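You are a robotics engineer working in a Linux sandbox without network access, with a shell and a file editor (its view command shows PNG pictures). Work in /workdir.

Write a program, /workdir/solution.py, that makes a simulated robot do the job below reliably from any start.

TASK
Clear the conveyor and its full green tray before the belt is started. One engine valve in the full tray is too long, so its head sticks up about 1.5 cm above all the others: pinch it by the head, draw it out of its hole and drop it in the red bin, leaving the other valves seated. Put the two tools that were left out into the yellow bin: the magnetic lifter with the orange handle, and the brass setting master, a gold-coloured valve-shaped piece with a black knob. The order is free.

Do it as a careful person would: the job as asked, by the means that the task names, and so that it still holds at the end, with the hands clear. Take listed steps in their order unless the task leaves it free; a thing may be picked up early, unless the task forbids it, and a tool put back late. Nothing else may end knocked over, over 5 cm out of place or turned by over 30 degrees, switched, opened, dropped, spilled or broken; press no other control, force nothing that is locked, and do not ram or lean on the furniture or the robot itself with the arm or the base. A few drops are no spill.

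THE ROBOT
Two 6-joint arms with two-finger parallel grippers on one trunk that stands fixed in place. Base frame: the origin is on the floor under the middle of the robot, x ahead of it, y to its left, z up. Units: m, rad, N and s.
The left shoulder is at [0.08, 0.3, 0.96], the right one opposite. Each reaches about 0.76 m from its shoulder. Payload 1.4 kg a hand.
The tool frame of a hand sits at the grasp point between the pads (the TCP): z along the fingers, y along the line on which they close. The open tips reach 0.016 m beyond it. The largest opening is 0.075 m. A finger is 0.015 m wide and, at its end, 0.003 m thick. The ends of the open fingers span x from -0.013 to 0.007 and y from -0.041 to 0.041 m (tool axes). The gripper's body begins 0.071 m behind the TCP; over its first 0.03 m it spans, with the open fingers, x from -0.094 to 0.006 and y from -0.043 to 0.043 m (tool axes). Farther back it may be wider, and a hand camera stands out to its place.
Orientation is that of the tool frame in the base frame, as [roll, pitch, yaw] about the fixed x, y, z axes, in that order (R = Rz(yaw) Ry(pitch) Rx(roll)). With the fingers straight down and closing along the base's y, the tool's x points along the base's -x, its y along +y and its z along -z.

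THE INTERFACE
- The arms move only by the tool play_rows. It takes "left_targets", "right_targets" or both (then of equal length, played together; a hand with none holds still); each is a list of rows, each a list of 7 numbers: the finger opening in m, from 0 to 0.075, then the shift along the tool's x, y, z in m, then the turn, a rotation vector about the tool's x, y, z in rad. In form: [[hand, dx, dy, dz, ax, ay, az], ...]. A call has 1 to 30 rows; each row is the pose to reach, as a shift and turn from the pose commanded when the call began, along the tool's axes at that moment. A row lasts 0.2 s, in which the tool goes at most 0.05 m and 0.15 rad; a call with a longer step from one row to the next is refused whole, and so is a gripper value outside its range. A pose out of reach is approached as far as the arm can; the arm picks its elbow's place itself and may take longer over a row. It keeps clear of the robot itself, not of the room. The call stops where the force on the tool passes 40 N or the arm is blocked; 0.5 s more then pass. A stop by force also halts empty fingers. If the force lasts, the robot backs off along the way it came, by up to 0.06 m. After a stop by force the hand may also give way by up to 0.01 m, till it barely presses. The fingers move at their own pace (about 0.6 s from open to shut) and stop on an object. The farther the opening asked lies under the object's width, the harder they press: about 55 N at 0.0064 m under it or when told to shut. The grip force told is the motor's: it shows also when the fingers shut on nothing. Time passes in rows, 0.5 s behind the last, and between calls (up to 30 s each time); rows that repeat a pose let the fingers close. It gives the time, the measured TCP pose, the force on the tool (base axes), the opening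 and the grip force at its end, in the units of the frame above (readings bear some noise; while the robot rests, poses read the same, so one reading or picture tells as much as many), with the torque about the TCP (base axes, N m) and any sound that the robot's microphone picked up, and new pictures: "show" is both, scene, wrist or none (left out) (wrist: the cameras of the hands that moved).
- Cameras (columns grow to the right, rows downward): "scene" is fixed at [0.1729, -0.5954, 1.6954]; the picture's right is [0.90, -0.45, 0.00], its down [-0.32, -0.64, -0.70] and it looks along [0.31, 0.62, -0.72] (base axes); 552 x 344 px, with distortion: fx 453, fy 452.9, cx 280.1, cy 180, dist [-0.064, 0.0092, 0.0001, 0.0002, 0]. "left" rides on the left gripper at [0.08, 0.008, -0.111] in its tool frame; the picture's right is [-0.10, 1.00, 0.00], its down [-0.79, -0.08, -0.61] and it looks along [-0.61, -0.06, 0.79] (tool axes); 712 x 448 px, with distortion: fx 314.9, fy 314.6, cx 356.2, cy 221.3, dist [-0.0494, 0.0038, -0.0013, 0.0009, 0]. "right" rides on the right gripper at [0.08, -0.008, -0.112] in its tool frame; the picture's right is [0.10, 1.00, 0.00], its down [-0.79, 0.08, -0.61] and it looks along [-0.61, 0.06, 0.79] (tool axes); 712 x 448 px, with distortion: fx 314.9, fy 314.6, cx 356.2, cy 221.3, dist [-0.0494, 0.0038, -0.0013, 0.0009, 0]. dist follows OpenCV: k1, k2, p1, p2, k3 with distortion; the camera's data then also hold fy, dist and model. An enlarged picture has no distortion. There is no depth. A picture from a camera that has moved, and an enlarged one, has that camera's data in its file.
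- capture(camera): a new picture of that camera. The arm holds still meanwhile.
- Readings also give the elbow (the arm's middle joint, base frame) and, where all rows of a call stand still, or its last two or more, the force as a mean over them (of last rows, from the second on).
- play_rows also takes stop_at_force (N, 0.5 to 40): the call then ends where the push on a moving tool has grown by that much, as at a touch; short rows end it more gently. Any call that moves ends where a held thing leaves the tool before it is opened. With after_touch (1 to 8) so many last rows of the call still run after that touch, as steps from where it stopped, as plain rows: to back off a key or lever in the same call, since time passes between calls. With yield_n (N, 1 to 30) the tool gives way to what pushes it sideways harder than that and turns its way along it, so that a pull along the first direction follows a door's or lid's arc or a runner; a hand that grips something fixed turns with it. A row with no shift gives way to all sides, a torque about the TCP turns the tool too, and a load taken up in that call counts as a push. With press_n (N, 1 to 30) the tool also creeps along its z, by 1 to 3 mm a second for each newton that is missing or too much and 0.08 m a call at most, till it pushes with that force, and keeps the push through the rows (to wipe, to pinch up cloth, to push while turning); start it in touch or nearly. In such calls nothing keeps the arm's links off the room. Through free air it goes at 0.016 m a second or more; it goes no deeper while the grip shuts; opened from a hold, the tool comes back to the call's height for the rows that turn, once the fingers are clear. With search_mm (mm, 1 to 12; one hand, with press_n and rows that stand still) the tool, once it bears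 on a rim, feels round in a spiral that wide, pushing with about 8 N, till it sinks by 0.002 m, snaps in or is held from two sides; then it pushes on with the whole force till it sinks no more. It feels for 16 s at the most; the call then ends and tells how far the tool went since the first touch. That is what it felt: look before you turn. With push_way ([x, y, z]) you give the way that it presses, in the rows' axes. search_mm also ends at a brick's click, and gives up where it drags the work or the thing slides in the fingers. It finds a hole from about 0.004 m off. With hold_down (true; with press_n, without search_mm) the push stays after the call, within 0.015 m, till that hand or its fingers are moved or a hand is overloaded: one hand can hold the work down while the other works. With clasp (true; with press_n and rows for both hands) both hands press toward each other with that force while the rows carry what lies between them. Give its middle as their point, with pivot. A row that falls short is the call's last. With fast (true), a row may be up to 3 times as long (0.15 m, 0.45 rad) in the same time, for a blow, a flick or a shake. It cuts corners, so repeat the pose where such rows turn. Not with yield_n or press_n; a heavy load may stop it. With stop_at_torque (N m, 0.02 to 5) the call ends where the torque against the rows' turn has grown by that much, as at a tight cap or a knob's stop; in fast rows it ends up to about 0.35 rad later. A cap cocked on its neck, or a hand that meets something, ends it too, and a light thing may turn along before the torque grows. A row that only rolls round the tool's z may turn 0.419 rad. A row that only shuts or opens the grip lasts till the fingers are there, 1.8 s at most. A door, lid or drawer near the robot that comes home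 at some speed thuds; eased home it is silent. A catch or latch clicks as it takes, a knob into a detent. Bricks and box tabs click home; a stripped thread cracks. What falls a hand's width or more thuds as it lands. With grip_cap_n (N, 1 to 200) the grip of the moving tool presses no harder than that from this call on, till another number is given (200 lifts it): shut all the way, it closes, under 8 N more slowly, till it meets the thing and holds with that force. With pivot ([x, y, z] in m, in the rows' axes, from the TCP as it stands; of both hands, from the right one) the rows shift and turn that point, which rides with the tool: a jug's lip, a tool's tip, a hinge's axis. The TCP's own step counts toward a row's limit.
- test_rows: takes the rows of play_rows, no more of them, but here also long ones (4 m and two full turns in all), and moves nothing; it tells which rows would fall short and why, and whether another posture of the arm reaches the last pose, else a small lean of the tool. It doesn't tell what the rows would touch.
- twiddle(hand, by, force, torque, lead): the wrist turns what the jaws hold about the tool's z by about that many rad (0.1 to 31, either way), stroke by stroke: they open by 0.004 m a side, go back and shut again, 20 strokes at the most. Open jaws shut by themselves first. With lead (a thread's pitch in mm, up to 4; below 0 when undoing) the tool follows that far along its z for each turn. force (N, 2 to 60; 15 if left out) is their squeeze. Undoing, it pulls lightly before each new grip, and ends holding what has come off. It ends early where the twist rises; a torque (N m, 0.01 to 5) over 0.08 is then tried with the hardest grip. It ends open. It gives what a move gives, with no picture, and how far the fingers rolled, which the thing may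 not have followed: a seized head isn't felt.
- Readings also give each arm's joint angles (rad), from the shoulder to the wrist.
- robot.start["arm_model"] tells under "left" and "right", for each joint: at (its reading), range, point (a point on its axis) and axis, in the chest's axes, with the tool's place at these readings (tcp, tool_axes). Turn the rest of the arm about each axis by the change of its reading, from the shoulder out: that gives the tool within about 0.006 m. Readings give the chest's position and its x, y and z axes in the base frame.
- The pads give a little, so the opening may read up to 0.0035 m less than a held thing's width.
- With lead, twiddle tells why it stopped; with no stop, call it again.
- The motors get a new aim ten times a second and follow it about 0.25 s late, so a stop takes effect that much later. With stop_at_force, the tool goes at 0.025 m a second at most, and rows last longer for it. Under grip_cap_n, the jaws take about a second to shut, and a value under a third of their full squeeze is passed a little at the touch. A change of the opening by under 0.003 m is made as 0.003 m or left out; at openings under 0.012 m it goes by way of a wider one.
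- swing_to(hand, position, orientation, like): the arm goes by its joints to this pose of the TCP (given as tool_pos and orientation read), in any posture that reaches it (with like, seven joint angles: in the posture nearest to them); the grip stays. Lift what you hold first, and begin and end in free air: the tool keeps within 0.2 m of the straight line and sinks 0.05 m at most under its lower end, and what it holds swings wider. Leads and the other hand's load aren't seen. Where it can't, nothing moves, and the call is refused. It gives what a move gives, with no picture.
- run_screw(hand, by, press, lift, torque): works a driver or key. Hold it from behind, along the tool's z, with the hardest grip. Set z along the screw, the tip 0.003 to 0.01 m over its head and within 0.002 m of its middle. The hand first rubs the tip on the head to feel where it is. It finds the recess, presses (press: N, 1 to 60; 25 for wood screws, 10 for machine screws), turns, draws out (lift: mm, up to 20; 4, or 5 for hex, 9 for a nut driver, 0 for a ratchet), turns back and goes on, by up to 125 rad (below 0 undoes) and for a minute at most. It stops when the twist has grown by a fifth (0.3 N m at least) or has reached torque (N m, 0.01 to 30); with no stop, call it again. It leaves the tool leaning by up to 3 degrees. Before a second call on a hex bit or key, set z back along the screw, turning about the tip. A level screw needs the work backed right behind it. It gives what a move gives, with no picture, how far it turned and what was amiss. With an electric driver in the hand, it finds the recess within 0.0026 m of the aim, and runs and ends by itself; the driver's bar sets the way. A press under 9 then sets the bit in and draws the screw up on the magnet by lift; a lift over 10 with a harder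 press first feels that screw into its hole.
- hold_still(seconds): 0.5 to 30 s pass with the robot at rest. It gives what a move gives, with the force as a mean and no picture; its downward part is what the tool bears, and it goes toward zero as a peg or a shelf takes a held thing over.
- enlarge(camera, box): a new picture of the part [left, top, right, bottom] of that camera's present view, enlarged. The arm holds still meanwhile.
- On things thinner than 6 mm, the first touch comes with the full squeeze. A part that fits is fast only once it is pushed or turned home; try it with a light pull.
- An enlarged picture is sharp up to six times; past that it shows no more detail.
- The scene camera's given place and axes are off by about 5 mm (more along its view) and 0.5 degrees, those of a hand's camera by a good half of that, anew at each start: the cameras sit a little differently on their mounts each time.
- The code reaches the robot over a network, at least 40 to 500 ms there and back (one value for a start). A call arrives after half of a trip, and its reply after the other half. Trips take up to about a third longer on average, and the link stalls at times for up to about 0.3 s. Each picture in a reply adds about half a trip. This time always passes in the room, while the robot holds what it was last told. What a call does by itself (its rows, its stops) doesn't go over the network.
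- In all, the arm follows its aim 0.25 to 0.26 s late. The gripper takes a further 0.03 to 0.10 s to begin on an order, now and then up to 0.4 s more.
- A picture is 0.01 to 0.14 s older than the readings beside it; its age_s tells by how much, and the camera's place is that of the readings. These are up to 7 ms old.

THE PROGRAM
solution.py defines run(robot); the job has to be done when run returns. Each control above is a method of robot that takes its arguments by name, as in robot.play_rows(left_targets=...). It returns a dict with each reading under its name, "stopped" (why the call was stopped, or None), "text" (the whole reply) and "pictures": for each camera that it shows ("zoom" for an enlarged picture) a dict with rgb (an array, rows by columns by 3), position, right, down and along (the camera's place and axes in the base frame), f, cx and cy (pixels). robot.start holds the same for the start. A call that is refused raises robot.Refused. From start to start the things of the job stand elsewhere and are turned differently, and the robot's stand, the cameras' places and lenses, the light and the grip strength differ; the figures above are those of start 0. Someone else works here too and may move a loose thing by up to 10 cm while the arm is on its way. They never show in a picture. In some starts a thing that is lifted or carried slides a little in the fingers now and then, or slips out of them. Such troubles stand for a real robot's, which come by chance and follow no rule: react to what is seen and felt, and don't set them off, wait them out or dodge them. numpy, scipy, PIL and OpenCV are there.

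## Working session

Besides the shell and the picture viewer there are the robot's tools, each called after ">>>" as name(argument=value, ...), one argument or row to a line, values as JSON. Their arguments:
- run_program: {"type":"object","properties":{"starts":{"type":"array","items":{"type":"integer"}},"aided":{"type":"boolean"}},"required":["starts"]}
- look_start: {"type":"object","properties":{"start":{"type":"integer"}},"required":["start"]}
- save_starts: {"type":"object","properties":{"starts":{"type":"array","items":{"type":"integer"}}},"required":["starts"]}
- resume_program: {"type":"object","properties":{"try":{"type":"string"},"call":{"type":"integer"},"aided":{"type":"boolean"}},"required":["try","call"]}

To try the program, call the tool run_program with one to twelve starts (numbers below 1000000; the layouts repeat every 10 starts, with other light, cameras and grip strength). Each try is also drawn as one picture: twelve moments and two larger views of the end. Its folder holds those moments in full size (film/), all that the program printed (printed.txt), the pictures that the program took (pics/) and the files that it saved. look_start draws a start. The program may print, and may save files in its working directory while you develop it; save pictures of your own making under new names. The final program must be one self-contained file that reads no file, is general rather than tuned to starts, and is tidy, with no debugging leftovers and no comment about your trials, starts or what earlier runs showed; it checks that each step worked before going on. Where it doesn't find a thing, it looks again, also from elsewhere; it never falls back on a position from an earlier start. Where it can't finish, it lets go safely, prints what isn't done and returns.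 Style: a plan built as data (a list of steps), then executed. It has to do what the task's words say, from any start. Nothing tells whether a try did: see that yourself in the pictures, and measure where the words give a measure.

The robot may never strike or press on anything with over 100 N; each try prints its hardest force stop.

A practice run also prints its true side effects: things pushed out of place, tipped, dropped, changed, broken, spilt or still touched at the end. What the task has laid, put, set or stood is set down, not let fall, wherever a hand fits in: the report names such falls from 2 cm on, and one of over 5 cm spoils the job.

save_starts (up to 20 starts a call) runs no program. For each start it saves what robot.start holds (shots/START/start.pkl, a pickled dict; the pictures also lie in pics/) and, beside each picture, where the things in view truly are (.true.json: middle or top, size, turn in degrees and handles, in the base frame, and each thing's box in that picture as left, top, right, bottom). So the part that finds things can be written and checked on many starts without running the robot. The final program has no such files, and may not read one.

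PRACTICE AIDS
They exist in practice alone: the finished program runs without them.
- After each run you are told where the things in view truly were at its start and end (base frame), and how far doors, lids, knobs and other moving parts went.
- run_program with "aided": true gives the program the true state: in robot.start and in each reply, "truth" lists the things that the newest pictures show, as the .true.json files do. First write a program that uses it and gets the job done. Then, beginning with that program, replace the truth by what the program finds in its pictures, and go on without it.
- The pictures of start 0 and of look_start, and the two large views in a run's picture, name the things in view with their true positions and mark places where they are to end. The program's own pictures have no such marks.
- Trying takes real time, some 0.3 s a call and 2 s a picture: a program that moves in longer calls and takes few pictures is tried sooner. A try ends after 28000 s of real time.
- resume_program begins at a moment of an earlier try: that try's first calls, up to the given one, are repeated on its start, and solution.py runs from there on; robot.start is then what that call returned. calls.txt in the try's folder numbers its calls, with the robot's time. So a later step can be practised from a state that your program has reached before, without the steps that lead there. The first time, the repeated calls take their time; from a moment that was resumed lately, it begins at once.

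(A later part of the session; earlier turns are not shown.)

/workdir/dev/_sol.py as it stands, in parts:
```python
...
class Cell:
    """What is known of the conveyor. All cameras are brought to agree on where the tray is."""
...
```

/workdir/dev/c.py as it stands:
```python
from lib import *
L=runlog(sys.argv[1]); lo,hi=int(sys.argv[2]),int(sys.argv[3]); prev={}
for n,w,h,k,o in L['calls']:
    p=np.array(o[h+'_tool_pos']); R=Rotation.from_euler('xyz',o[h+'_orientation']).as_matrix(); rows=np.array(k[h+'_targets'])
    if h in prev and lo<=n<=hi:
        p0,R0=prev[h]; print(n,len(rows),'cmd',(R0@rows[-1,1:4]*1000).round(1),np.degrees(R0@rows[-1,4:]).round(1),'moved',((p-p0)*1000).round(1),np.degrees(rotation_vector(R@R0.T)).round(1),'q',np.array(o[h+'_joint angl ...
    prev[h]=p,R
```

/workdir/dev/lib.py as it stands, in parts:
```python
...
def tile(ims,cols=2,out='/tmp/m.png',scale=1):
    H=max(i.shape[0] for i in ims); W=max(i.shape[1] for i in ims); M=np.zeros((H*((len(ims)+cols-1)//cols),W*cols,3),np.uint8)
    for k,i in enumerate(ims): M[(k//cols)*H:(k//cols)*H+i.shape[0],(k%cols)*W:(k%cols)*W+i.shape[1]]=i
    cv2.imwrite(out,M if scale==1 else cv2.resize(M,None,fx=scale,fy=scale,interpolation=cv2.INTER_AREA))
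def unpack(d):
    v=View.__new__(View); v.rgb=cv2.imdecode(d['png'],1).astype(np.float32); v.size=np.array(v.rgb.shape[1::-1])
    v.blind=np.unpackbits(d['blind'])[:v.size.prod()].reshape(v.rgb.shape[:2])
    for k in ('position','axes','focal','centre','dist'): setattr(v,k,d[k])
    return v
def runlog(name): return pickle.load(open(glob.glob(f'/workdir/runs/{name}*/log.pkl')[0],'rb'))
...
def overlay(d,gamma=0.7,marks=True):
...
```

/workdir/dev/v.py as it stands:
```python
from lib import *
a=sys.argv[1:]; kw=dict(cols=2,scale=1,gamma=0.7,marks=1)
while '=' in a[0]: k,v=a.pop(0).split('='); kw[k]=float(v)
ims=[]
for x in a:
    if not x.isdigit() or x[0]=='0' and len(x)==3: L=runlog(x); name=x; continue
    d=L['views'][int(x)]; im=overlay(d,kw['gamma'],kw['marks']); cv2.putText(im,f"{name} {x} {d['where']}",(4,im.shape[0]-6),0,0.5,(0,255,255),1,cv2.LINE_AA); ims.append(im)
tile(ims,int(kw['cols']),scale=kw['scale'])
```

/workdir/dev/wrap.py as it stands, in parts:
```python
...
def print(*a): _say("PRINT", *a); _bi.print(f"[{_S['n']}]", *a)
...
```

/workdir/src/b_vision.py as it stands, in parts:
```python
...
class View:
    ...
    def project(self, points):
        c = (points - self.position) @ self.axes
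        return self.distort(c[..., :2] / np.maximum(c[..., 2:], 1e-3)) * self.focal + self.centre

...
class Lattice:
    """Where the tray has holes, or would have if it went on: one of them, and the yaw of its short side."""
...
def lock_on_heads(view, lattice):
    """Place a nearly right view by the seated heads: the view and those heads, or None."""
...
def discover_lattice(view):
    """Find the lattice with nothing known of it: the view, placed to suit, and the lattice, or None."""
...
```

>>> run_program(
  starts=[0,2,3],
  aided=true,
)

```text
start 0: the program ran to its end; ended at 315 s after 120 calls; force stops 0; side effects: none; picture: runs/010_start0/film.png
truly, at the start (base frame, m): long engine valve middle [0.582, -0.288, 0.881], turned -180.0 degrees; reject bin middle [0.488, 0.079, 0.835], turned -90.0 degrees; brass setting master middle [0.468, 0.218, 0.814], turned 180.0 degrees; rework bin middle [0.61, 0.09, 0.835], turned 88.0 degrees; magnetic lifter middle [0.59, 0.277, 0.814], turned 180.0 degrees; engine valve middle [0.372, -0.453, 0.882], turned 180.0 degrees; engine valve middle [0.372, -0.5, 0.882], turned -180.0 degrees; engine valve middle [0.372, -0.406, 0.882], turned 180.0 degrees; engine valve middle [0.395, -0.476, 0.882], turned 180.0 degrees; engine valve middle [0.395, -0.429, 0.882], turned -180.0 degrees; engine valve middle [0.395, -0.523, 0.882], turned -180.0 degrees; engine valve middle [0.395, -0.382, 0.882], turned -180.0 degrees; engine valve middle [0.419, -0.453, 0.882], turned 180.0 degrees; engine valve middle [0.419, -0.5, 0.882], turned 180.0 degrees; engine valve middle [0.419, -0.406, 0.882], turned -180.0 degrees; engine valve middle [0.442, -0.476, 0.882], turned 180.0 degrees
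truly, at the end (base frame, m): long engine valve middle [0.485, 0.103, 0.817], turned 44.0 degrees; reject bin middle [0.488, 0.079, 0.835], turned -90.0 degrees; brass setting master middle [0.606, 0.106, 0.818], turned 170.0 degrees; rework bin middle [0.61, 0.094, 0.835], turned 88.0 degrees; magnetic lifter middle [0.627, 0.094, 0.818], turned 164.0 degrees; engine valve middle [0.372, -0.453, 0.882], turned -180.0 degrees; engine valve middle [0.372, -0.5, 0.882], turned 180.0 degrees; engine valve middle [0.372, -0.547, 0.882], turned -180.0 degrees; engine valve middle [0.395, -0.476, 0.882], turned -180.0 degrees; engine valve middle [0.395, -0.429, 0.882], turned 180.0 degrees; engine valve middle [0.372, -0.359, 0.882], turned 180.0 degrees; engine valve middle [0.419, -0.453, 0.882], turned -180.0 degrees; engine valve middle [0.419, -0.5, 0.882], turned -180.0 degrees; engine valve middle [0.395, -0.57, 0.882], turned -180.0 degrees; engine valve middle [0.442, -0.476, 0.882], turned -180.0 degrees; engine valve middle [0.442, -0.429, 0.882], turned 180.0 degrees
[120] all done

start 2: the program ran to its end; ended at 406 s after 182 calls; force stops 0; side effects: none; picture: runs/010_start2/film.png
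truly, at the start (base frame, m): long engine valve middle [0.582, -0.238, 0.881], turned -180.0 degrees; reject bin middle [0.488, 0.129, 0.835], turned -90.0 degrees; brass setting master middle [0.468, 0.268, 0.814], turned 180.0 degrees; rework bin middle [0.616, 0.062, 0.835], turned 91.0 degrees; magnetic lifter middle [0.59, 0.327, 0.814], turned 180.0 degrees; engine valve middle [0.372, -0.45, 0.882], turned -180.0 degrees; engine valve middle [0.372, -0.497, 0.882], turned 180.0 degrees; engine valve middle [0.372, -0.403, 0.882], turned 180.0 degrees; engine valve middle [0.395, -0.473, 0.882], turned -180.0 degrees; engine valve middle [0.395, -0.426, 0.882], turned 180.0 degrees; engine valve middle [0.372, -0.356, 0.882], turned 180.0 degrees; engine valve middle [0.395, -0.52, 0.882], turned -180.0 degrees; engine valve middle [0.395, -0.379, 0.882], turned -180.0 degrees; engine valve middle [0.419, -0.45, 0.882], turned 180.0 degrees; engine valve middle [0.419, -0.497, 0.882], turned -180.0 degrees; engine valve middle [0.419, -0.403, 0.882], turned 180.0 degrees
truly, at the end (base frame, m): long engine valve middle [0.472, 0.152, 0.817], turned -16.0 degrees; reject bin middle [0.488, 0.13, 0.835], turned -90.0 degrees; brass setting master middle [0.606, 0.068, 0.818], turned 171.0 degrees; rework bin middle [0.615, 0.062, 0.835], turned 90.0 degrees; magnetic lifter middle [0.635, 0.061, 0.818], turned 163.0 degrees; engine valve middle [0.372, -0.45, 0.882], turned -180.0 degrees; engine valve middle [0.372, -0.497, 0.882], turned 180.0 degrees; engine valve middle [0.372, -0.403, 0.882], turned -180.0 degrees; engine valve middle [0.395, -0.473, 0.882], turned 180.0 degrees; engine valve middle [0.395, -0.426, 0.882], turned 180.0 degrees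; engine valve middle [0.395, -0.52, 0.882], turned 180.0 degrees; engine valve middle [0.372, -0.356, 0.882], turned 180.0 degrees; engine valve middle [0.395, -0.379, 0.882], turned -180.0 degrees; engine valve middle [0.419, -0.45, 0.882], turned 180.0 degrees; engine valve middle [0.419, -0.497, 0.882], turned 180.0 degrees; engine valve middle [0.419, -0.403, 0.882], turned -180.0 degrees
[55] put the master into the yellow bin: the brass setting master is no longer where it was seen
[67] put the master into the yellow bin: the brass setting master is no longer where it was seen
[137] drop the long valve into the red bin: the long valve did not end in the red bin
[140] drop the long valve into the red bin: the right arm stopped short: out of reach
[158] drop the long valve into the red bin: the fingers missed the long valve
[180] drop the long valve into the red bin: the right arm stopped short: out of reach
[182] not done: drop the long valve into the red bin

start 3: the program ran to its end; ended at 324 s after 123 calls; force stops 0; side effects: none; picture: runs/010_start3/film.png
truly, at the start (base frame, m): long engine valve middle [0.582, -0.188, 0.881], turned -180.0 degrees; reject bin middle [0.488, 0.179, 0.835], turned -90.0 degrees; brass setting master middle [0.468, 0.318, 0.814], turned 180.0 degrees; rework bin middle [0.616, 0.138, 0.835], turned -92.0 degrees; magnetic lifter middle [0.59, 0.377, 0.814], turned 180.0 degrees; engine valve middle [0.372, -0.447, 0.882], turned 180.0 degrees; engine valve middle [0.372, -0.4, 0.882], turned -180.0 degrees; engine valve middle [0.395, -0.47, 0.882], turned -180.0 degrees; engine valve middle [0.395, -0.423, 0.882], turned -180.0 degrees; engine valve middle [0.372, -0.353, 0.882],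 turned 180.0 degrees; engine valve middle [0.395, -0.376, 0.882], turned 180.0 degrees; engine valve middle [0.419, -0.447, 0.882], turned -180.0 degrees; engine valve middle [0.419, -0.4, 0.882], turned 180.0 degrees; engine valve middle [0.442, -0.47, 0.882], turned 180.0 degrees; engine valve middle [0.395, -0.329, 0.882], turned -180.0 degrees; engine valve middle [0.442, -0.423, 0.882], turned -180.0 degrees
truly, at the end (base frame, m): long engine valve middle [0.582, -0.188, 0.881], turned -180.0 degrees; reject bin middle [0.488, 0.179, 0.835], turned -90.0 degrees; brass setting master middle [0.468, 0.318, 0.814], turned 180.0 degrees; rework bin middle [0.613, 0.138, 0.835], turned -92.0 degrees; magnetic lifter middle [0.633, 0.136, 0.818], turned 169.0 degrees; engine valve middle [0.372, -0.447, 0.882], turned 180.0 degrees; engine valve middle [0.372, -0.4, 0.882], turned -180.0 degrees; engine valve middle [0.395, -0.47, 0.882], turned -180.0 degrees; engine valve middle [0.395, -0.423, 0.882], turned -180.0 degrees; engine valve middle [0.372, -0.353, 0.882], turned 180.0 degrees; engine valve middle [0.395, -0.376, 0.882], turned 180.0 degrees; engine valve middle [0.419, -0.447, 0.882], turned -180.0 degrees; engine valve middle [0.419, -0.4, 0.882], turned 180.0 degrees; engine valve middle [0.442, -0.47, 0.882], turned 180.0 degrees; engine valve middle [0.395, -0.329, 0.882], turned -180.0 degrees; engine valve middle [0.4, -0.576, 0.882], turned -180.0 degrees
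[25] put the lifter into the yellow bin: the magnetic lifter slipped out of the fingers
[66] put the master into the yellow bin: the brass setting master is no longer where it was seen
[83] put the master into the yellow bin: the brass setting master is no longer where it was seen
[96] put the master into the yellow bin: the brass setting master is no longer where it was seen
[109] put the master into the yellow bin: the brass setting master is no longer where it was seen
[116] calibrate the right hand: the right arm stopped short: out of reach
[117] calibrate the right hand: the right arm stopped short: out of reach
[118] calibrate the right hand: the right arm stopped short: out of reach
[119] calibrate the right hand: the right arm stopped short: out of reach
[120] take the right hand away: the right arm stopped short: out of reach
[121] take the right hand away: the right arm stopped short: out of reach
[122] take the right hand away: the right arm stopped short: out of reach
[123] not done: put the master into the yellow bin; calibrate the right hand; drop the long valve into the red bin
```

```bash
cd /workdir; grep -v "fit_bin\|lock\|offsets" runs/010_start3/dbg.txt | cut -c1-170 | awk 'NR>8' | head -120; tail -12 runs/010_start3/calls.txt | cut -c1-250
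```

```text
[  5   14.3] view 2 calibrate>look_at [ 0.4362 -0.0431  1.0617] 0.0749
[  8   24.2] view 3 calibrate>look_at [ 0.3913 -0.0966  1.0427] 0.0749
[  8   24.2] camera_offset [-2.8  1.7  0.2]
[  8   24.2] miscount [0. 0. 0.]
[  9   24.2] view 4 survey  
[  9   24.2] fit_rod magnet [0.5851 0.3789 0.814  1.5455 0.    ] 0.75
[  9   24.2] fit_rod magnet [ 0.4416  0.1241  0.817  -1.664   0.    ] 0.29
[  9   24.2] fit_rod magnet [ 0.5658  0.0807  0.817  -1.7321  0.    ] 0.28
[  9   24.2] fit_rod brass  [0.4612 0.3157 0.8145 1.5489 0.108 ] 0.52
[  9   24.2] fit_rod brass  [ 0.5715  0.1205  0.8175 -1.5507  0.108 ] 0.44
[ 10   24.2] view 5 survey>find_bins  
[ 12   36.3] view 6 survey>find_bins>outlooks [0.4956 0.1366 1.0328] 0.0749
[ 14   41.3] view 7 stow>find_rod>outlooks [0.5447 0.3558 0.9813] 0.0749
[ 14   41.3] fit_rod magnet [0.5867 0.3821 0.814  1.563  0.    ] 0.54
[ 14   41.3] plan_grasp left [ 0.06    0.0117 -0.0111 -0.1786 -1.      0.0371] 4.77
[ 14   41.3] plan_release [-0.1296  0.351  -1.5358 -0.0005 -0.0153 -0.0012] axis [0.17 0.99 0.  ] 2.65
[ 14   41.3] plan_grasp left [ 0.0655  0.0109  0.0227 -0.1171  1.      0.0423] 2.91
[ 14   41.3] plan_release [-0.0841  0.4151  1.6137 -0.0004 -0.0202  0.002 ] axis [ 0.13  0.99 -0.  ] 2.79
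[ 15   52.2] grip 0.0423 -> 0.0419 0.2
[ 17   55.3] settle 1 calls err [ 0.5 -0.3  0.2] 0.1 F [ 6.8 -0.5  1.5]
[ 18   56.2] view 8 stow>pick [0.567  0.3855 0.891 ] 0.0419
[ 18   56.2] fit_rod magnet [0.5821 0.3812 0.814  1.5655 0.    ] 0.52
[ 19   59.5] settle 1 calls err [-0.3 -0.1  2.6] 0.4 F [-14.   -1.2  -0.4]
[ 20   60.5] view 9 stow>pick [0.574  0.3861 0.8498] 0.0419
[ 20   60.5] fit_rod magnet [0.5825 0.3809 0.814  1.5647 0.    ] 0.51
[ 22   64.1] settle 2 calls err [ 0.2 -0.8 -0.9] 0.3 F [-14.2  -1.4  -0.4]
[ 23   65.0] view 10 stow>pick [0.5818 0.3865 0.8245] 0.0419
[ 23   65.0] fit_rod magnet [0.5832 0.3805 0.814  1.5716 0.    ] 0.48
[ 24   68.3] grip 0 -> 0.0195 52.2
[ 25   70.3]   truth magnetic lifter [0.589, 0.372, 0.814] -169.0 90
[ 25   70.3] STOPPED stopped in row 4 (left hand): the held thing left the tool; the commanded pose is now the measured one
[ 25   70.3] PRINT put the lifter into the yellow bin: the magnetic lifter slipped out of the fingers
[ 28   75.0] view 11 stow>find_rod>outlooks [0.5306 0.3469 0.98  ] 0.0
[ 28   75.0] fit_rod magnet [0.5817 0.3755 0.814  1.7472 0.    ] 0.61
[ 28   75.0] plan_grasp left [ 0.055   0.011   0.0026 -0.1153 -1.      0.0462] 3.25
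[ 28   75.0] plan_release [ 0.0773  0.334  -1.5826 -0.0005 -0.0159  0.0006] axis [-0.09  1.   -0.  ] 2.63
[ 28   75.0] plan_grasp left [ 0.0683  0.0112 -0.0079 -0.1226  1.      0.0464] 3.14
[ 28   75.0] plan_release [-0.1914  0.3938  1.5506 -0.0004 -0.0191 -0.0026] axis [ 0.17  0.99 -0.  ] 2.73
[ 29   88.0] grip 0.0464 -> 0.0461 0.1
[ 31   91.5] settle 1 calls err [ 0.3 -0.2  2.4] 0.4 F [2.6 0.3 1.3]
[ 32   92.5] view 12 stow>pick [0.5597 0.3818 0.8916] 0.0461
[ 32   92.5] fit_rod magnet [0.5802 0.3769 0.814  1.7515 0.    ] 0.65
[ 33   96.0] settle 1 calls err [0.8 0.1 3.1] 0.6 F [-6.5 -1.7  1.2]
[ 34   96.9] view 13 stow>pick [0.5724 0.3845 0.8521] 0.0461
[ 34   96.9] fit_rod magnet [0.5813 0.3762 0.814  1.7539 0.    ] 0.57
[ 35   99.7] settle 1 calls err [-0.3  0.6 -0.7] 0.3 F [ 1.8 -0.2  1.9]
[ 36  100.6] view 14 stow>pick [0.5782 0.3847 0.8244] 0.0461
[ 36  100.6] fit_rod magnet [0.5812 0.3783 0.814  1.7546 0.    ] 0.5
[ 37  103.7] grip 0 -> 0.0192 52.3
[ 38  105.2]   truth magnetic lifter [0.57, 0.371, 0.856] -169.0 90
[ 39  106.1] view 15 stow>pick [0.5595 0.3832 0.8632] 0.0192
[ 39  106.1] fit_rod magnet [-0.0101  0.0062  0.     -0.0868  0.    ] 0.56
[ 39  106.1] load [-0.0101 -0.      0.0062] [ 0.9962 -0.     -0.0867] world [0.5619 0.3733 0.8571]
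[ 39  106.1] plan_release [-0.4264  0.3777  1.3497 -0.0005 -0.016  -0.007 ] axis [ 0.19  0.98 -0.  ] 3.46
[ 40  112.6]   truth magnetic lifter [0.609, 0.149, 0.909] 167.0 94
[ 41  113.5]   truth magnetic lifter [0.612, 0.148, 0.912] 167.0 94
[ 42  114.5]   truth magnetic lifter [0.613, 0.145, 0.911] 167.0 94
[ 43  115.4]   truth magnetic lifter [0.612, 0.144, 0.905] 167.0 94
[ 43  115.4] settle 3 calls err [ 1.2 -2.2  0.9] 0.4 F [-9.6  3.4 -1.8]
[ 44  116.3] view 16 stow>put [0.6064 0.1546 0.9122] 0.0192
[ 44  116.3] fit_rod magnet [-0.0084  0.0053  0.     -0.0738  0.    ] 0.38
[ 44  116.3] load [-0.0084 -0.      0.0053] [ 0.9973 -0.     -0.0737] world [0.6064 0.1456 0.908 ]
[ 44  116.3] plan_release [-0.4219  0.3726  1.3727 -0.0004 -0.0157 -0.0074] axis [ 0.21  0.98 -0.  ] 3.64
[ 45  122.0]   truth magnetic lifter [0.613, 0.144, 0.896] 166.0 94
[ 46  122.9] settle 1 calls err [-0.1 -0.1 -0.4] 0.3 F [-4.7  1.5 -0.1]
[ 47  123.9] view 17 stow>put [0.607  0.1544 0.9016] 0.0192
[ 47  123.9] fit_rod magnet [-0.0096  0.0056  0.     -0.0863  0.    ] 0.47
[ 47  123.9] load [-0.0096 -0.      0.0056] [ 0.9963 -0.     -0.0862] world [0.6065 0.1443 0.8972]
[ 47  123.9] plan_release [-0.4095  0.3848  1.3554 -0.0004 -0.0156 -0.0076] axis [ 0.18  0.98 -0.  ] 3.59
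[ 48  131.1]   truth magnetic lifter [0.633, 0.136, 0.827] 167.0 93
[ 49  132.1]   truth magnetic lifter [0.634, 0.136, 0.822] 167.0 94
[ 49  132.1] settle 2 calls err [ 2.1  0.7 -1.2] 0.3 F [ 9.8 -3.3  0.7]
[ 50  133.0] view 18 stow>put [0.6286 0.1461 0.8292] 0.0192
[ 50  133.0] fit_rod magnet [-0.0108  0.0054  0.     -0.1004  0.    ] 0.48
[ 50  133.0] load [-0.0108 -0.      0.0054] [ 0.995  -0.     -0.1002] world [0.6282 0.1348 0.825 ]
[ 51  136.1]   truth rework bin [0.613, 0.138, 0.835] -92.0 0
[ 51  136.1]   truth magnetic lifter [0.634, 0.136, 0.818] 169.0 90
[ 51  136.1] grip 0.0292 -> 0.0294 0.5
[ 53  138.9] view 19 stow [0.6075 0.1542 0.8981] 0.0294
[ 53  138.9] fit_rod magnet [0.5338 0.1536 0.814  1.557  0.    ] 0.27
[ 53  138.9] fit_rod magnet [0.6286 0.1362 0.817  1.3813 0.    ] 0.61
[ 55  144.7] view 20 stow>find_rod>outlooks [0.4448 0.2681 0.978 ] 0.0294
[ 55  144.7] fit_rod brass  [0.4633 0.3187 0.8145 1.5975 0.108 ] 0.7
[ 55  144.7] fit_rod brass  [0.6068 0.143  0.8175 1.4486 0.108 ] 0.44
[ 55  144.7] plan_grasp left [ 0.0697  0.0069  0.0754  0.0041 -1.      0.0308] 1.1
[ 55  144.7] plan_release [-0.1782  0.2081 -1.7044 -0.0028  0.006  -0.0001] axis [0.03 1.   0.05] 3.22
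[ 55  144.7] plan_grasp left [ 0.0733  0.0068 -0.183  -0.0057  1.      0.0356] 1.81
[ 55  144.7] plan_release [-0.7541  0.2966  0.9757 -0.0011  0.0052  0.    ] axis [0.13 0.99 0.01] 2.97
[ 56  158.2] grip 0.0308 -> 0.0294 0.0
[ 59  167.8] settle 1 calls err [ 0.9 -0.3  1.6] 0.3 F [-0.4  0.1  2.1]
[ 60  168.7] view 21 stow>pick [0.4411 0.3219 0.8887] 0.0294
[ 60  168.7] fit_rod brass  [0.4601 0.3144 0.8145 1.5829 0.108 ] 0.54
[ 61  172.4] settle 1 calls err [-2.   1.6 -0.9] 0.8 F [-2.6 -0.5  0.7]
[ 62  173.3] view 22 stow>pick [0.451  0.3222 0.8449] 0.0294
[ 62  173.3] fit_rod brass  [0.46   0.3103 0.8145 1.5782 0.108 ] 0.5
[ 65  178.1] settle 3 calls err [ 1.  -0.5 -1.3] 0.4 F [0.3 1.6 0. ]
[ 66  179.1] view 23 stow>pick [0.461  0.3172 0.821 ] 0.0294
[ 66  179.1] fit_rod brass  [ 0.4607  0.3129  0.8145 -1.5641  0.108 ] 0.42
[ 66  179.1] PRINT put the master into the yellow bin: the brass setting master is no longer where it was seen
[ 69  186.7] view 24 stow>find_rod>outlooks [0.4497 0.3524 0.9863] 0.0294
[ 69  186.7] fit_rod brass  [0.4591 0.316  0.8145 1.601  0.108 ] 0.73
[ 69  186.7] plan_grasp left [ 0.0688  0.0069  0.0771 -0.0032 -1.      0.0283] 1.83
[ 69  186.7] plan_release [-0.2304  0.2075 -1.7535 -0.0027  0.0063  0.0004] axis [0.04 1.   0.04] 3.25
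[ 69  186.7] plan_grasp left [ 0.0735  0.0069 -0.1912 -0.0162  1.      0.0283] 2.41
[ 69  186.7] plan_release [-0.7547  0.2932  0.9775  0.0005  0.0052 -0.0003] axis [0.13 0.99 0.02] 3.0
[ 70  200.3] grip 0.0283 -> 0.0294 0.0
[ 72  203.1] settle 1 calls err [-0.2 -0.6  0.4] 0.2 F [ 1.5  0.8 -0.1]
[ 73  204.1] view 25 stow>pick [0.4354 0.3182 0.8874] 0.0294
[ 73  204.1] fit_rod brass  [0.4595 0.3121 0.8145 1.5735 0.108 ] 0.51
[ 75  208.6] settle 2 calls err [-1.4  0.4  1.9] 0.2 F [-7.6 -0.9 -0.6]
[ 76  209.5] view 26 stow>pick [0.451  0.318  0.8478] 0.0294
[ 76  209.5] fit_rod brass  [0.4604 0.3106 0.8145 1.5821 0.108 ] 0.49
[ 82  217.6] settle 6 calls err [ 0.7  0.  -0.9] 0.2 F [ 3.6  1.3 -0.2]
[ 83  218.5] view 27 stow>pick [0.461  0.3172 0.8213] 0.0294
[ 83  218.5] fit_rod brass  [0.4613 0.3101 0.8145 1.5814 0.108 ] 0.45
[ 83  218.5] PRINT put the master into the yellow bin: the brass setting master is no longer where it was seen
[ 86  225.8] view 28 stow>find_rod>outlooks [0.4488 0.3529 0.9857] 0.0294
[ 86  225.8] fit_rod brass  [0.4589 0.3161 0.8145 1.5988 0.108 ] 0.72
[ 86  225.8] plan_grasp left [ 0.0698  0.0069  0.0574 -0.0025 -1.      0.0281] 1.87
[ 86  225.8] plan_release [-0.148   0.2091 -1.6707 -0.0011  0.0059  0.0012] axis [0.04 1.   0.04] 3.16
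112 299.6 s play_rows
113 305.5 s play_rows
114 306.4 s play_rows
115 312.3 s play_rows
116 313.2 s play_rows
117 314.8 s play_rows
118 316.6 s play_rows
119 318.1 s play_rows
120 319.6 s play_rows
121 321.2 s play_rows
122 322.7 s play_rows
123 324.2 s play_rows
```

```bash
cd /workdir; tail -22 runs/010_start3/dbg.txt | cut -c1-200; cd dev; python3 c.py 010_start3 112 123 | cut -c1-220; python3 - <<'E'
from lib import *
L=runlog('010_start3')
for n,w,h,k,o in L['calls']:
    if n in (25,117): print(o['text'][:500])
E
python3 v.py 010_start3 10 21 22 23 010_start2 14 15
```

```text
[103  277.7] fit_rod brass  [0.4589 0.3118 0.8145 1.5754 0.108 ] 0.46
[105  282.1] settle 2 calls err [-1.1  0.  -0.2] 0.4 F [-4.2  0.5  0.2]
[106  283.1] view 34 stow>pick [0.4506 0.3192 0.8457] 0.0294
[106  283.1] fit_rod brass  [0.4603 0.3107 0.8145 1.5803 0.108 ] 0.47
[108  287.1] settle 2 calls err [ 0.2 -0.1 -0.2] 0.2 F [-3.  -0.4  0.4]
[109  288.0] view 35 stow>pick [0.4617 0.3192 0.8222] 0.0294
[109  288.0] fit_rod brass  [ 0.4613  0.3145  0.8145 -1.5646  0.108 ] 0.4
[109  288.0] PRINT put the master into the yellow bin: the brass setting master is no longer where it was seen
[112  299.6] view 36 calibrate>look_at [ 0.442  -0.2812  1.0667] 0.0749
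[112  299.6] lock (90, array([0.7, 0.8, 0.4]), array([-0.18,  0.15, -0.05]))
[112  299.6] offsets [ 0.01  0.19  0.15  6.59 -0.61 -0.16] [21.9  0.7 -4.2] misfit 0.06
[114  306.4] view 37 calibrate>look_at [ 0.4617 -0.3427  1.0644] 0.0749
[114  306.4] lock (72, array([ 0.2,  0.6, -0.5]), array([-0.08, -0.05, -0.06]))
[114  306.4] offsets [ 0.54 -0.23  0.03  7.15 -0.49  0.34] [27.4 -1.5 -6.9] misfit 0.74
[116  313.2] PRINT calibrate the right hand: the right arm stopped short: out of reach
[117  314.8] PRINT calibrate the right hand: the right arm stopped short: out of reach
[118  316.6] PRINT calibrate the right hand: the right arm stopped short: out of reach
[119  318.1] PRINT calibrate the right hand: the right arm stopped short: out of reach
[120  319.6] PRINT take the right hand away: the right arm stopped short: out of reach
[121  321.2] PRINT take the right hand away: the right arm stopped short: out of reach
[122  322.7] PRINT take the right hand away: the right arm stopped short: out of reach
[123  324.2] PRINT not done: put the master into the yellow bin; calibrate the right hand; drop the long valve into the red bin
112 1 cmd [0. 0. 0.] [0. 0. 0.] moved [0.  0.  0.1] [ 0.  -0.1 -0. ] q [ 0.108  0.37   1.03   1.414  1.703 -0.009] F [-4.5, -0.5, -5.2] 0.0749
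113 16 cmd [  8.5 -63.4   3.1] [ 35.8   3.8 -67.5] moved [ 22.3 -71.6   7.2] [ 35.3  -0.6 -66.3] q [-0.298  0.407  1.007  1.412  1.36   0.902] F [-4.7, 2.2, -4.7] 0.0749
114 1 cmd [0. 0. 0.] [0. 0. 0.] moved [ 0.  -0.1  0. ] [0. 0. 0.] q [-0.298  0.407  1.007  1.412  1.36   0.902] F [-3.0, 2.9, -5.2] 0.0749
115 14 cmd [-27.8  59.4 -31. ] [-30.8   5.3  65.8] moved [-22.4  69.5 -31.2] [-28.6   2.5  64.5] q [0.063 0.415 1.056 1.414 1.625 0.023] F [-2.3, -0.3, -3.6] 0.0749
116 14 cmd [ 0.7 49.  15.2] [-34.2  10.9  67.6] moved [-0.7 -1.2 -0.8] [-1.9  0.3  2.3] q [ 0.075  0.415  1.059  1.415  1.649 -0.01 ] F [-0.2, -0.4, -2.0] 0.0749
117 4 cmd [ 7.2  4.4 33.3] [-3.8 -4.9  1.4] moved [-1.3  0.9  1.5] [-0.7 -0.1  0.5] q [ 0.084  0.41   1.061  1.417  1.662 -0.014] F [-0.4, -0.4, -4.1] 0.0749
118 4 cmd [ 8.5  3.3 31.8] [-3.  -4.9  0.9] moved [3.9 1.1 8.7] [-0.9 -1.9  0.2] q [ 0.094  0.407  1.033  1.417  1.679 -0.014] F [4.2, 0.6, 0.4] 0.0749
119 3 cmd [ 4.4  2.  23.3] [-2.2 -3.   0.6] moved [0.8 0.5 5.3] [-1.2 -0.9  0.5] q [ 0.105  0.401  1.023  1.419  1.7   -0.019] F [-1.2, -1.3, -5.4] 0.0749
120 13 cmd [-194.6 -188.7  -23.6] [ 4.5 13.9 -6. ] moved [-35.7 -72.    2.8] [-2.   3.5 -1.6] q [-0.075  0.3    1.15   1.435  1.693 -0.175] F [2.4, 1.2, -0.7] 0.0749
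121 10 cmd [-158.8 -116.5  -26.7] [ 6.5 10.2 -4.7] moved [-55.9 -58.1  -5.1] [-0.   5.  -1.3] q [-0.267  0.183  1.316  1.452  1.669 -0.342] F [4.4, -0.5, 1.0] 0.0749
122 7 cmd [-102.5  -58.6  -21.8] [ 6.4  5.3 -3.6] moved [-54.3 -37.7  -9.2] [ 2.1  3.8 -1.9] q [-0.449  0.096  1.457  1.463  1.637 -0.489] F [0.1, 0.0, -2.4] 0.0749
123 4 cmd [-48.3 -20.6 -12.2] [ 4.3  1.3 -1.8] moved [-50.7 -21.4 -11.6] [ 3.8  2.  -1.7] q [-0.628  0.023  1.58   1.473  1.581 -0.634] F [2.9, -0.6, -0.6] 0.0749
clock: 70.3
left_tool_pos: [0.5726, 0.3857, 0.8691]
left_orientation: [3.061, -0.002, 1.6]
left_contact_force: [0.7, -1.2, -0.3]
left_torque: [0.0, 0.02, 0.01]
left_opening: 0.0
left_grasp_force: 38.7
left_joint angles: [-0.082, 1.016, 0.0, 0.759, 1.286, 1.569, -1.621]
left_elbow: [0.303, 0.3199, 1.0989]
right_tool_pos: [0.2502, -0.4706, 1.0335]
right_orientation: [-3.102, 0.058, -3.14]
right_contact_force: [-1.0, 0.7, -0.1]
right_torque: [-0.01, -0.03, -0.01]
right_opening: 0.0749
right_grasp_f
clock: 314.8
left_tool_pos: [0.321, 0.302, 1.0226]
left_orientation: [3.135, 0.044, -3.142]
left_contact_force: [1.4, -0.1, 0.6]
left_torque: [0.02, -0.04, 0.03]
left_opening: 0.0294
left_grasp_force: 0.0
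left_joint angles: [-0.003, 0.098, 0.0, 1.546, 1.454, 1.578, -0.003]
left_elbow: [0.106, 0.3001, 1.223]
right_tool_pos: [0.4404, -0.2838, 1.0433]
right_orientation: [-3.048, 0.251, -3.042]
right_contact_force: [-0.4, -0.4, -4.1]
right_torque: [0.14, -0.76, -0.02]
right_opening: 0.0749
right_gra
```

View /tmp/m.png

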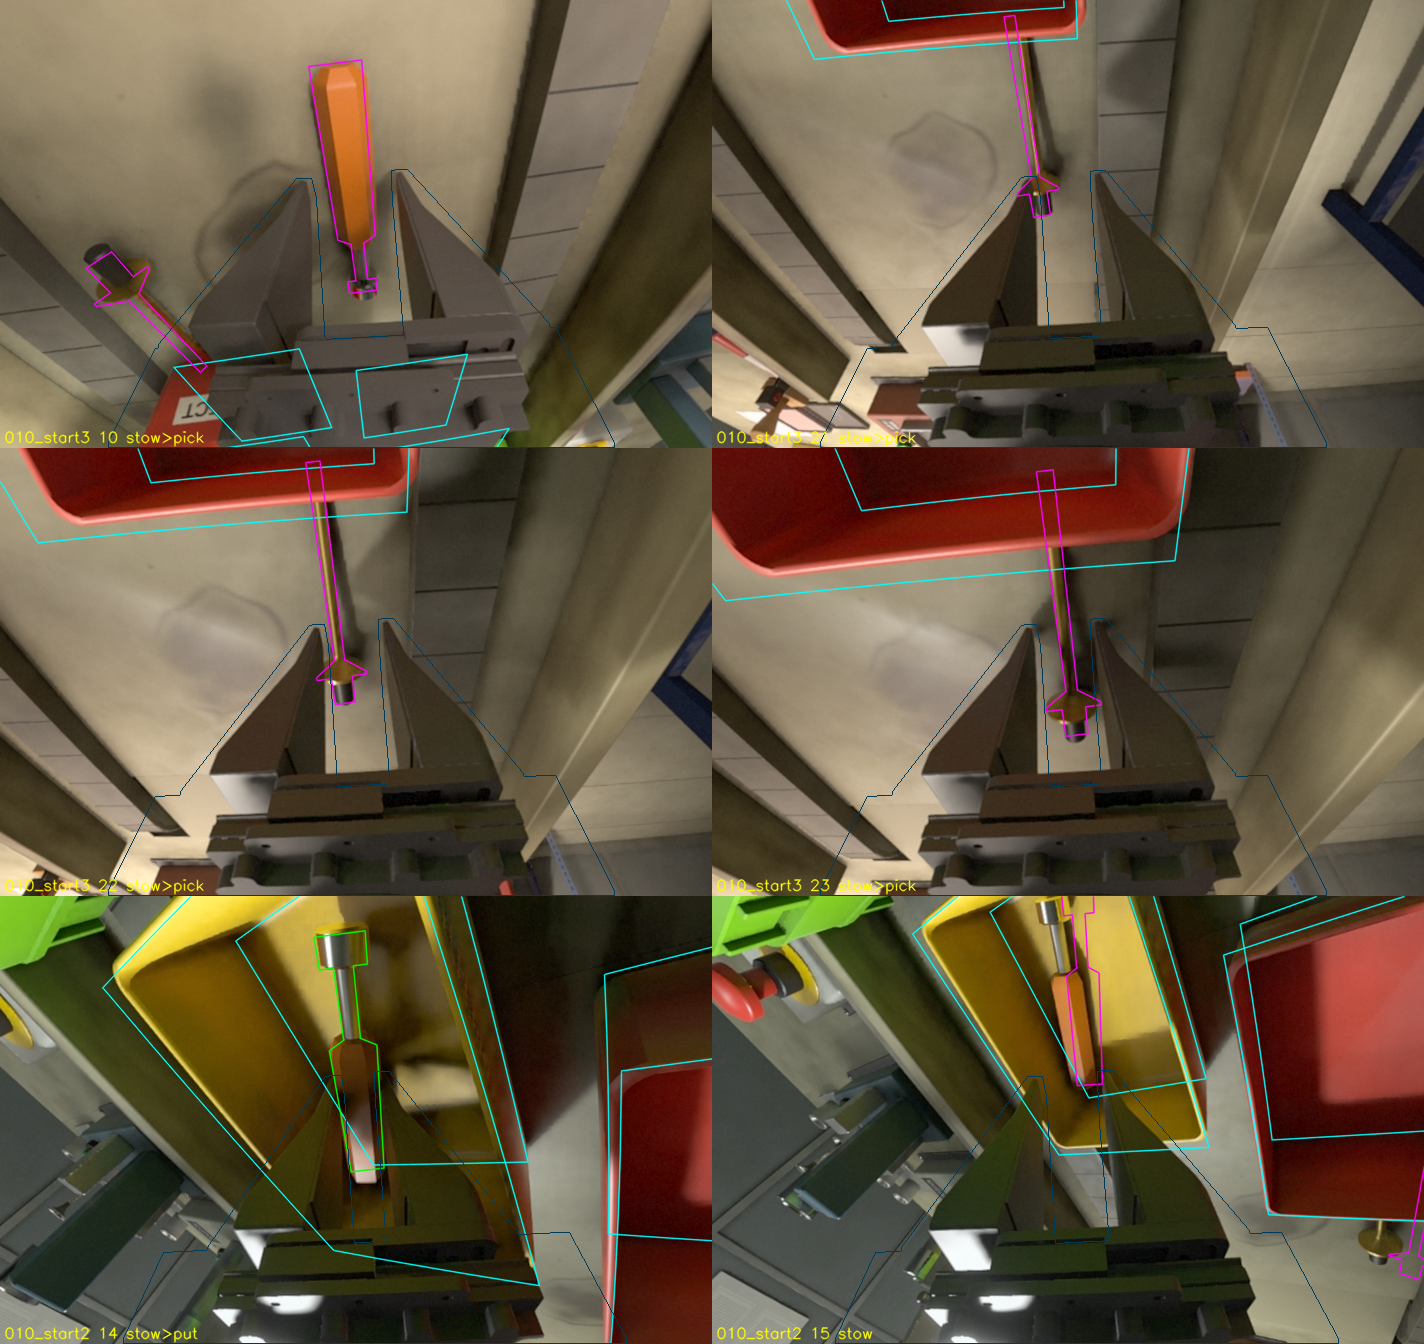

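```bash
cd /workdir; grep -v "fit_bin\|lock\|settle" runs/010_start2/dbg.txt | cut -c1-150 | awk -F'[][ ]+' '$2>=104' | grep -v "magnet\|brass" | head -90; grep offsets runs/010_start[02]/dbg.txt | cut -c1-120 | awk 'NR%4==0'; cd dev;  python3 c.py 010_start2 138 141 | cut -c1-200; python3 c.py 010_start2 178 180 | cut -c1-200
```

```text
[104  278.2] view 35 calibrate>look_at [ 0.4597 -0.2589  1.0665] 0.075
[104  278.2] offsets [-0.23 -1.12 -0.31  5.45 -0.36 -0.68] [18.8 -9.6 -6. ] misfit 0.72
[104  278.2] camera_offset [ 3.9  0.  -3.3]
[104  278.2] offsets [-0.22 -0.3  -0.04  4.33 -0.35 -0.67] [16.6 -9.6 -3.1] misfit 0.52
[104  278.2] miscount [ 0.0237 -0.0231  0.    ]
[106  285.6] view 36 reject>find_long_valve>look_at [ 0.5139 -0.2985  1.0454] 0.075
[106  285.6] holes [ 0.606 -0.27 ]0.47 [ 0.604 -0.082]0.37 [ 0.557 -0.083]0.34
[107  287.7] grip 0.044 -> 0.0441 0.0
[110  291.4] view 37 reject>draw [ 0.5989 -0.2702  0.9916] 0.0441
[112  293.6] view 38 reject>draw [ 0.6022 -0.2698  0.9694] 0.0441
[116  297.7] view 39 reject>draw [ 0.6026 -0.2707  0.9471] 0.0441
[117  298.7]   truth green parts tray [0.547, -0.297, 0.881] 180.0 0
[119  301.0] grip 0 -> 0.0258 52.6
[120  302.8]   truth long engine valve [0.58, -0.238, 0.911] -177.0 1
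[121  304.6]   truth long engine valve [0.581, -0.238, 0.942] -177.0 1
[122  307.1]   truth long engine valve [0.577, -0.238, 0.982] -177.0 2
[123  308.5]   truth long engine valve [0.555, -0.241, 1.001] -177.0 3
[124  309.3] view 40 reject>draw [ 0.5785 -0.2751  1.0697] 0.0258
[124  309.3] fit_rod long v [ 0.0092  0.0668  0.     -1.7504  0.    ] 0.56
[124  309.3] load [0.0092 0.     0.0668] [-0.1787 -0.     -0.9839] world [ 0.605  -0.2749  1.0077]
[124  309.3] plan_release [ 0.878   0.9701  0.9368  0.0146 -0.0018 -0.0001] axis [-0.37 -0.67  0.64] 6.58
[125  316.4]   truth long engine valve [0.444, 0.114, 0.916] -171.0 39
[126  317.2]   truth long engine valve [0.444, 0.122, 0.916] -171.0 41
[127  318.0] view 41 reject>stow>put [0.4641 0.0508 0.9673] 0.0258
[127  318.0] fit_rod long v [ 0.0129  0.0687  0.     -1.8149  0.    ] 0.52
[127  318.0] load [0.0129 0.     0.0687] [-0.2417 -0.     -0.9704] world [0.4902 0.0976 0.9224]
[127  318.0] plan_release [ 0.8906  0.9835  0.9315  0.0141 -0.0025 -0.    ] axis [-0.31 -0.69  0.66] 6.59
[128  323.4]   truth long engine valve [0.452, 0.133, 0.909] -169.0 41
[129  324.2]   truth long engine valve [0.458, 0.131, 0.911] -169.0 41
[130  325.1] view 42 reject>stow>put [0.4812 0.0566 0.962 ] 0.0258
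[130  325.1] fit_rod long v [ 0.0097  0.07    0.     -1.762   0.    ] 0.54
[130  325.1] load [0.0097 0.     0.07  ] [-0.19   -0.     -0.9818] world [0.5098 0.1044 0.9185]
[130  325.1] plan_release [ 0.8962  0.9786  0.9188  0.0143 -0.0032 -0.    ] axis [-0.35 -0.68  0.64] 6.35
[131  331.8]   truth long engine valve [0.482, 0.145, 0.851] -169.0 41
[132  332.6]   truth long engine valve [0.484, 0.146, 0.851] -168.0 42
[134  334.3] view 43 reject>stow>put [0.5071 0.0714 0.9001] 0.0258
[134  334.3] fit_rod long v [ 0.0115  0.07    0.     -1.7958  0.    ] 0.65
[134  334.3] load [0.0115 0.     0.07  ] [-0.2231 -0.     -0.9748] world [0.5342 0.1205 0.8567]
[135  337.8]   truth long engine valve [0.472, 0.152, 0.817] -16.0 84
[135  337.8] grip 0.0358 -> 0.036 0.1
[137  340.4] view 44 reject>stow [0.4848 0.0533 0.9568] 0.036
[137  340.4] fit_rod long v [0.7134 0.5908 0.8135 0.0391 0.102 ] 0.74
[137  340.4] fit_rod long v [ 0.5397  0.0898  0.8165 -1.649   0.102 ] 0.44
[137  340.4] PRINT drop the long valve into the red bin: the long valve did not end in the red bin
[139  348.1] view 45 reject>find_long_valve>look_at [ 0.5235 -0.2975  1.0485] 0.036
[139  348.1] holes [ 0.698 -0.081]0.42 [ 0.511 -0.084]0.32 [ 0.745 -0.081]0.28
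[140  350.5] PRINT drop the long valve into the red bin: the right arm stopped short: out of reach
[142  353.2] view 46 reject>find_long_valve>look_at [ 0.4941 -0.3017  1.0294] 0.0438
[142  353.2] holes [ 0.511 -0.084]0.47 [ 0.464 -0.084]0.42 [ 0.604 -0.082]0.33
[143  354.9] grip 0.044 -> 0.0438 0.0
[146  359.4] view 47 reject>draw [ 0.5036 -0.0846  0.9955] 0.0438
[149  362.7] view 48 reject>draw [ 0.507  -0.0822  0.9632] 0.0438
[156  369.2] view 49 reject>draw [ 0.5094 -0.0817  0.9458] 0.0438
[157  370.9] grip 0 -> 0.0 40.4
[158  372.4] grip 0.044 -> 0.0435 0.1
[158  372.4] PRINT drop the long valve into the red bin: the fingers missed the long valve
[160  376.6] view 50 reject>find_long_valve>look_at [ 0.5195 -0.3002  1.0359] 0.0435
[160  376.6] holes [ 0.604 -0.082]0.35 [ 0.511 -0.084]0.27 [ 0.557 -0.083]0.25
[161  378.3] grip 0.044 -> 0.0435 0.1
[164  383.0] view 51 reject>draw [ 0.595  -0.0826  0.9886] 0.0435
[166  385.2] view 52 reject>draw [ 0.5969 -0.084   0.9625] 0.0435
[172  390.7] view 53 reject>draw [ 0.5972 -0.0828  0.9456] 0.0435
[179  397.6] grip 0 -> 0.0 37.2
[180  399.1] PRINT drop the long valve into the red bin: the right arm stopped short: out of reach
[182  405.8] PRINT not done: drop the long valve into the red bin
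runs/010_start0/dbg.txt:[  7   22.5] offsets [-0.07 -0.01 -0.    0.91  0.81  4.36] [11.5 14.9 -3.4] misfit 0.37
runs/010_start0/dbg.txt:[ 79  233.1] offsets [-0.49 -0.09 -0.09 -0.33 -2.46 -1.27] [ 9.  12.6  1.9] misfit 0.5
runs/010_start2/dbg.txt:[  7   21.3] offsets [-0.43 -0.01 -0.01  0.9   2.1   0.94] [ -8.3 -18.6  -3.6] misfit 0.5
runs/010_start2/dbg.txt:[104  278.2] offsets [-0.22 -0.3  -0.04  4.33 -0.35 -0.67] [16.6 -9.6 -3.1] misfit 0.52
138 18 cmd [  36.6 -357.5   70.8] [-48.4  17.4  -0.8] moved [  48.4 -356.1   81.6] [-48.3  14.   -2.6] q [ 0.103  0.62   0.709  1.44   1.614 -0.009] F [-11.0, -0.9, -9.0] 0.036
139 1 cmd [0. 0. 0.] [0. 0. 0.] moved [0.3 0.  0.7] [ 0.  -0.2  0. ] q [ 0.103  0.62   0.709  1.44   1.614 -0.009] F [-6.8, 0.4, -5.8] 0.036
140 3 cmd [0. 0. 0.] [0. 0. 0.] moved [2.6 1.  2.7] [ 0.1 -0.8  0.1] q [ 0.105  0.618  0.698  1.435  1.614 -0.009] F [-5.6, -0.7, -3.9] 0.0438
141 3 cmd [-14.9  -2.4 -15.1] [-0.2  4.8  0.1] moved [-30.5  -5.1 -22.1] [-0.5  5.5 -0.2] q [ 0.099  0.52   0.937  1.391  1.611 -0.012] F [5.9, 2.9, 4.5] 0.0438
178 1 cmd [-0.5 -0.2 -1.9] [-0.1  0.2  0.1] moved [ 0.2 -0.2 -0.1] [0. 0. 0.] q [0.541 0.641 1.26  0.442 1.906 0.361] F [-0.1, 0.6, 4.8] 0.0435
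179 3 cmd [0. 0. 0.] [0. 0. 0.] moved [-0.1 -0.5 -0.2] [-0.   0.1 -0.1] q [0.541 0.641 1.26  0.443 1.906 0.361] F [-3.8, -2.1, 3.6] 0.0
180 3 cmd [0. 0. 0.] [0. 0. 0.] moved [0.6 0.1 1.9] [-0.1 -0.3 -0.1] q [0.541 0.639 1.258 0.442 1.909 0.361] F [-0.4, -0.2, 0.9] 0.0444
```

```bash
cd /workdir; grep -h "cell\|miscount" runs/010_start*/dbg.txt; grep -h "fit_bin" runs/010_start2/dbg.txt | head -6; cd dev; python3 - <<'E'
from lib import *
L=runlog('010_start2'); ims=[]
c=L['views'][2]['cell']; cell=Cell(Lattice(c['origin'],c['yaw']),c['corner'])
for k in (0,33,35,44):
    v=unpack(L['views'][k]['view']); im=overlay(L['views'][k])
    if k==0: v,lat=discover_lattice(v)
    lk=lock_on_heads(v,cell.lattice)
    if lk:
        v=lk[0]
        for h in cell.holes: cv2.circle(im,tuple(v.project(h).astype(int).tolist()),5,(0,0,255),1)
        for h in lk[1]: cv2.circle(im,tuple(v.project(h).astype(int).tolist()),2,(255,0,0),-1)
    ims.append(im)
tile(ims)
E
```

```text
[  1    0.0] cell [ 0.5361 -0.3555 -0.0019]
[  7   22.5] miscount [-0.0235 -0.0234  0.    ]
[ 79  233.1] miscount [-0.0235 -0.0234  0.    ]
[  1    0.0] cell [ 0.5711 -0.3061  0.0118]
[  7   21.3] miscount [ 0.0237 -0.0231  0.    ]
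[104  278.2] miscount [ 0.0237 -0.0231  0.    ]
[  1    0.0] cell [ 0.5449 -0.2479  0.0013]
[  8   24.2] miscount [0. 0. 0.]
[  8   21.3] fit_bin 0 [0.4812 0.1197 1.5796] 0.75
[  8   21.3] fit_bin 2 [0.6105 0.0524 1.5913] 0.77
[  9   21.3] fit_bin 0 [0.4811 0.1196 1.5775] 0.75
[  9   21.3] fit_bin 2 [0.6105 0.0528 1.5923] 0.76
[ 11   33.7] fit_bin 0 [0.5066 0.1008 1.5861] 0.94
[ 11   33.7] fit_bin 2 [0.6327 0.0343 1.5926] 0.78
```

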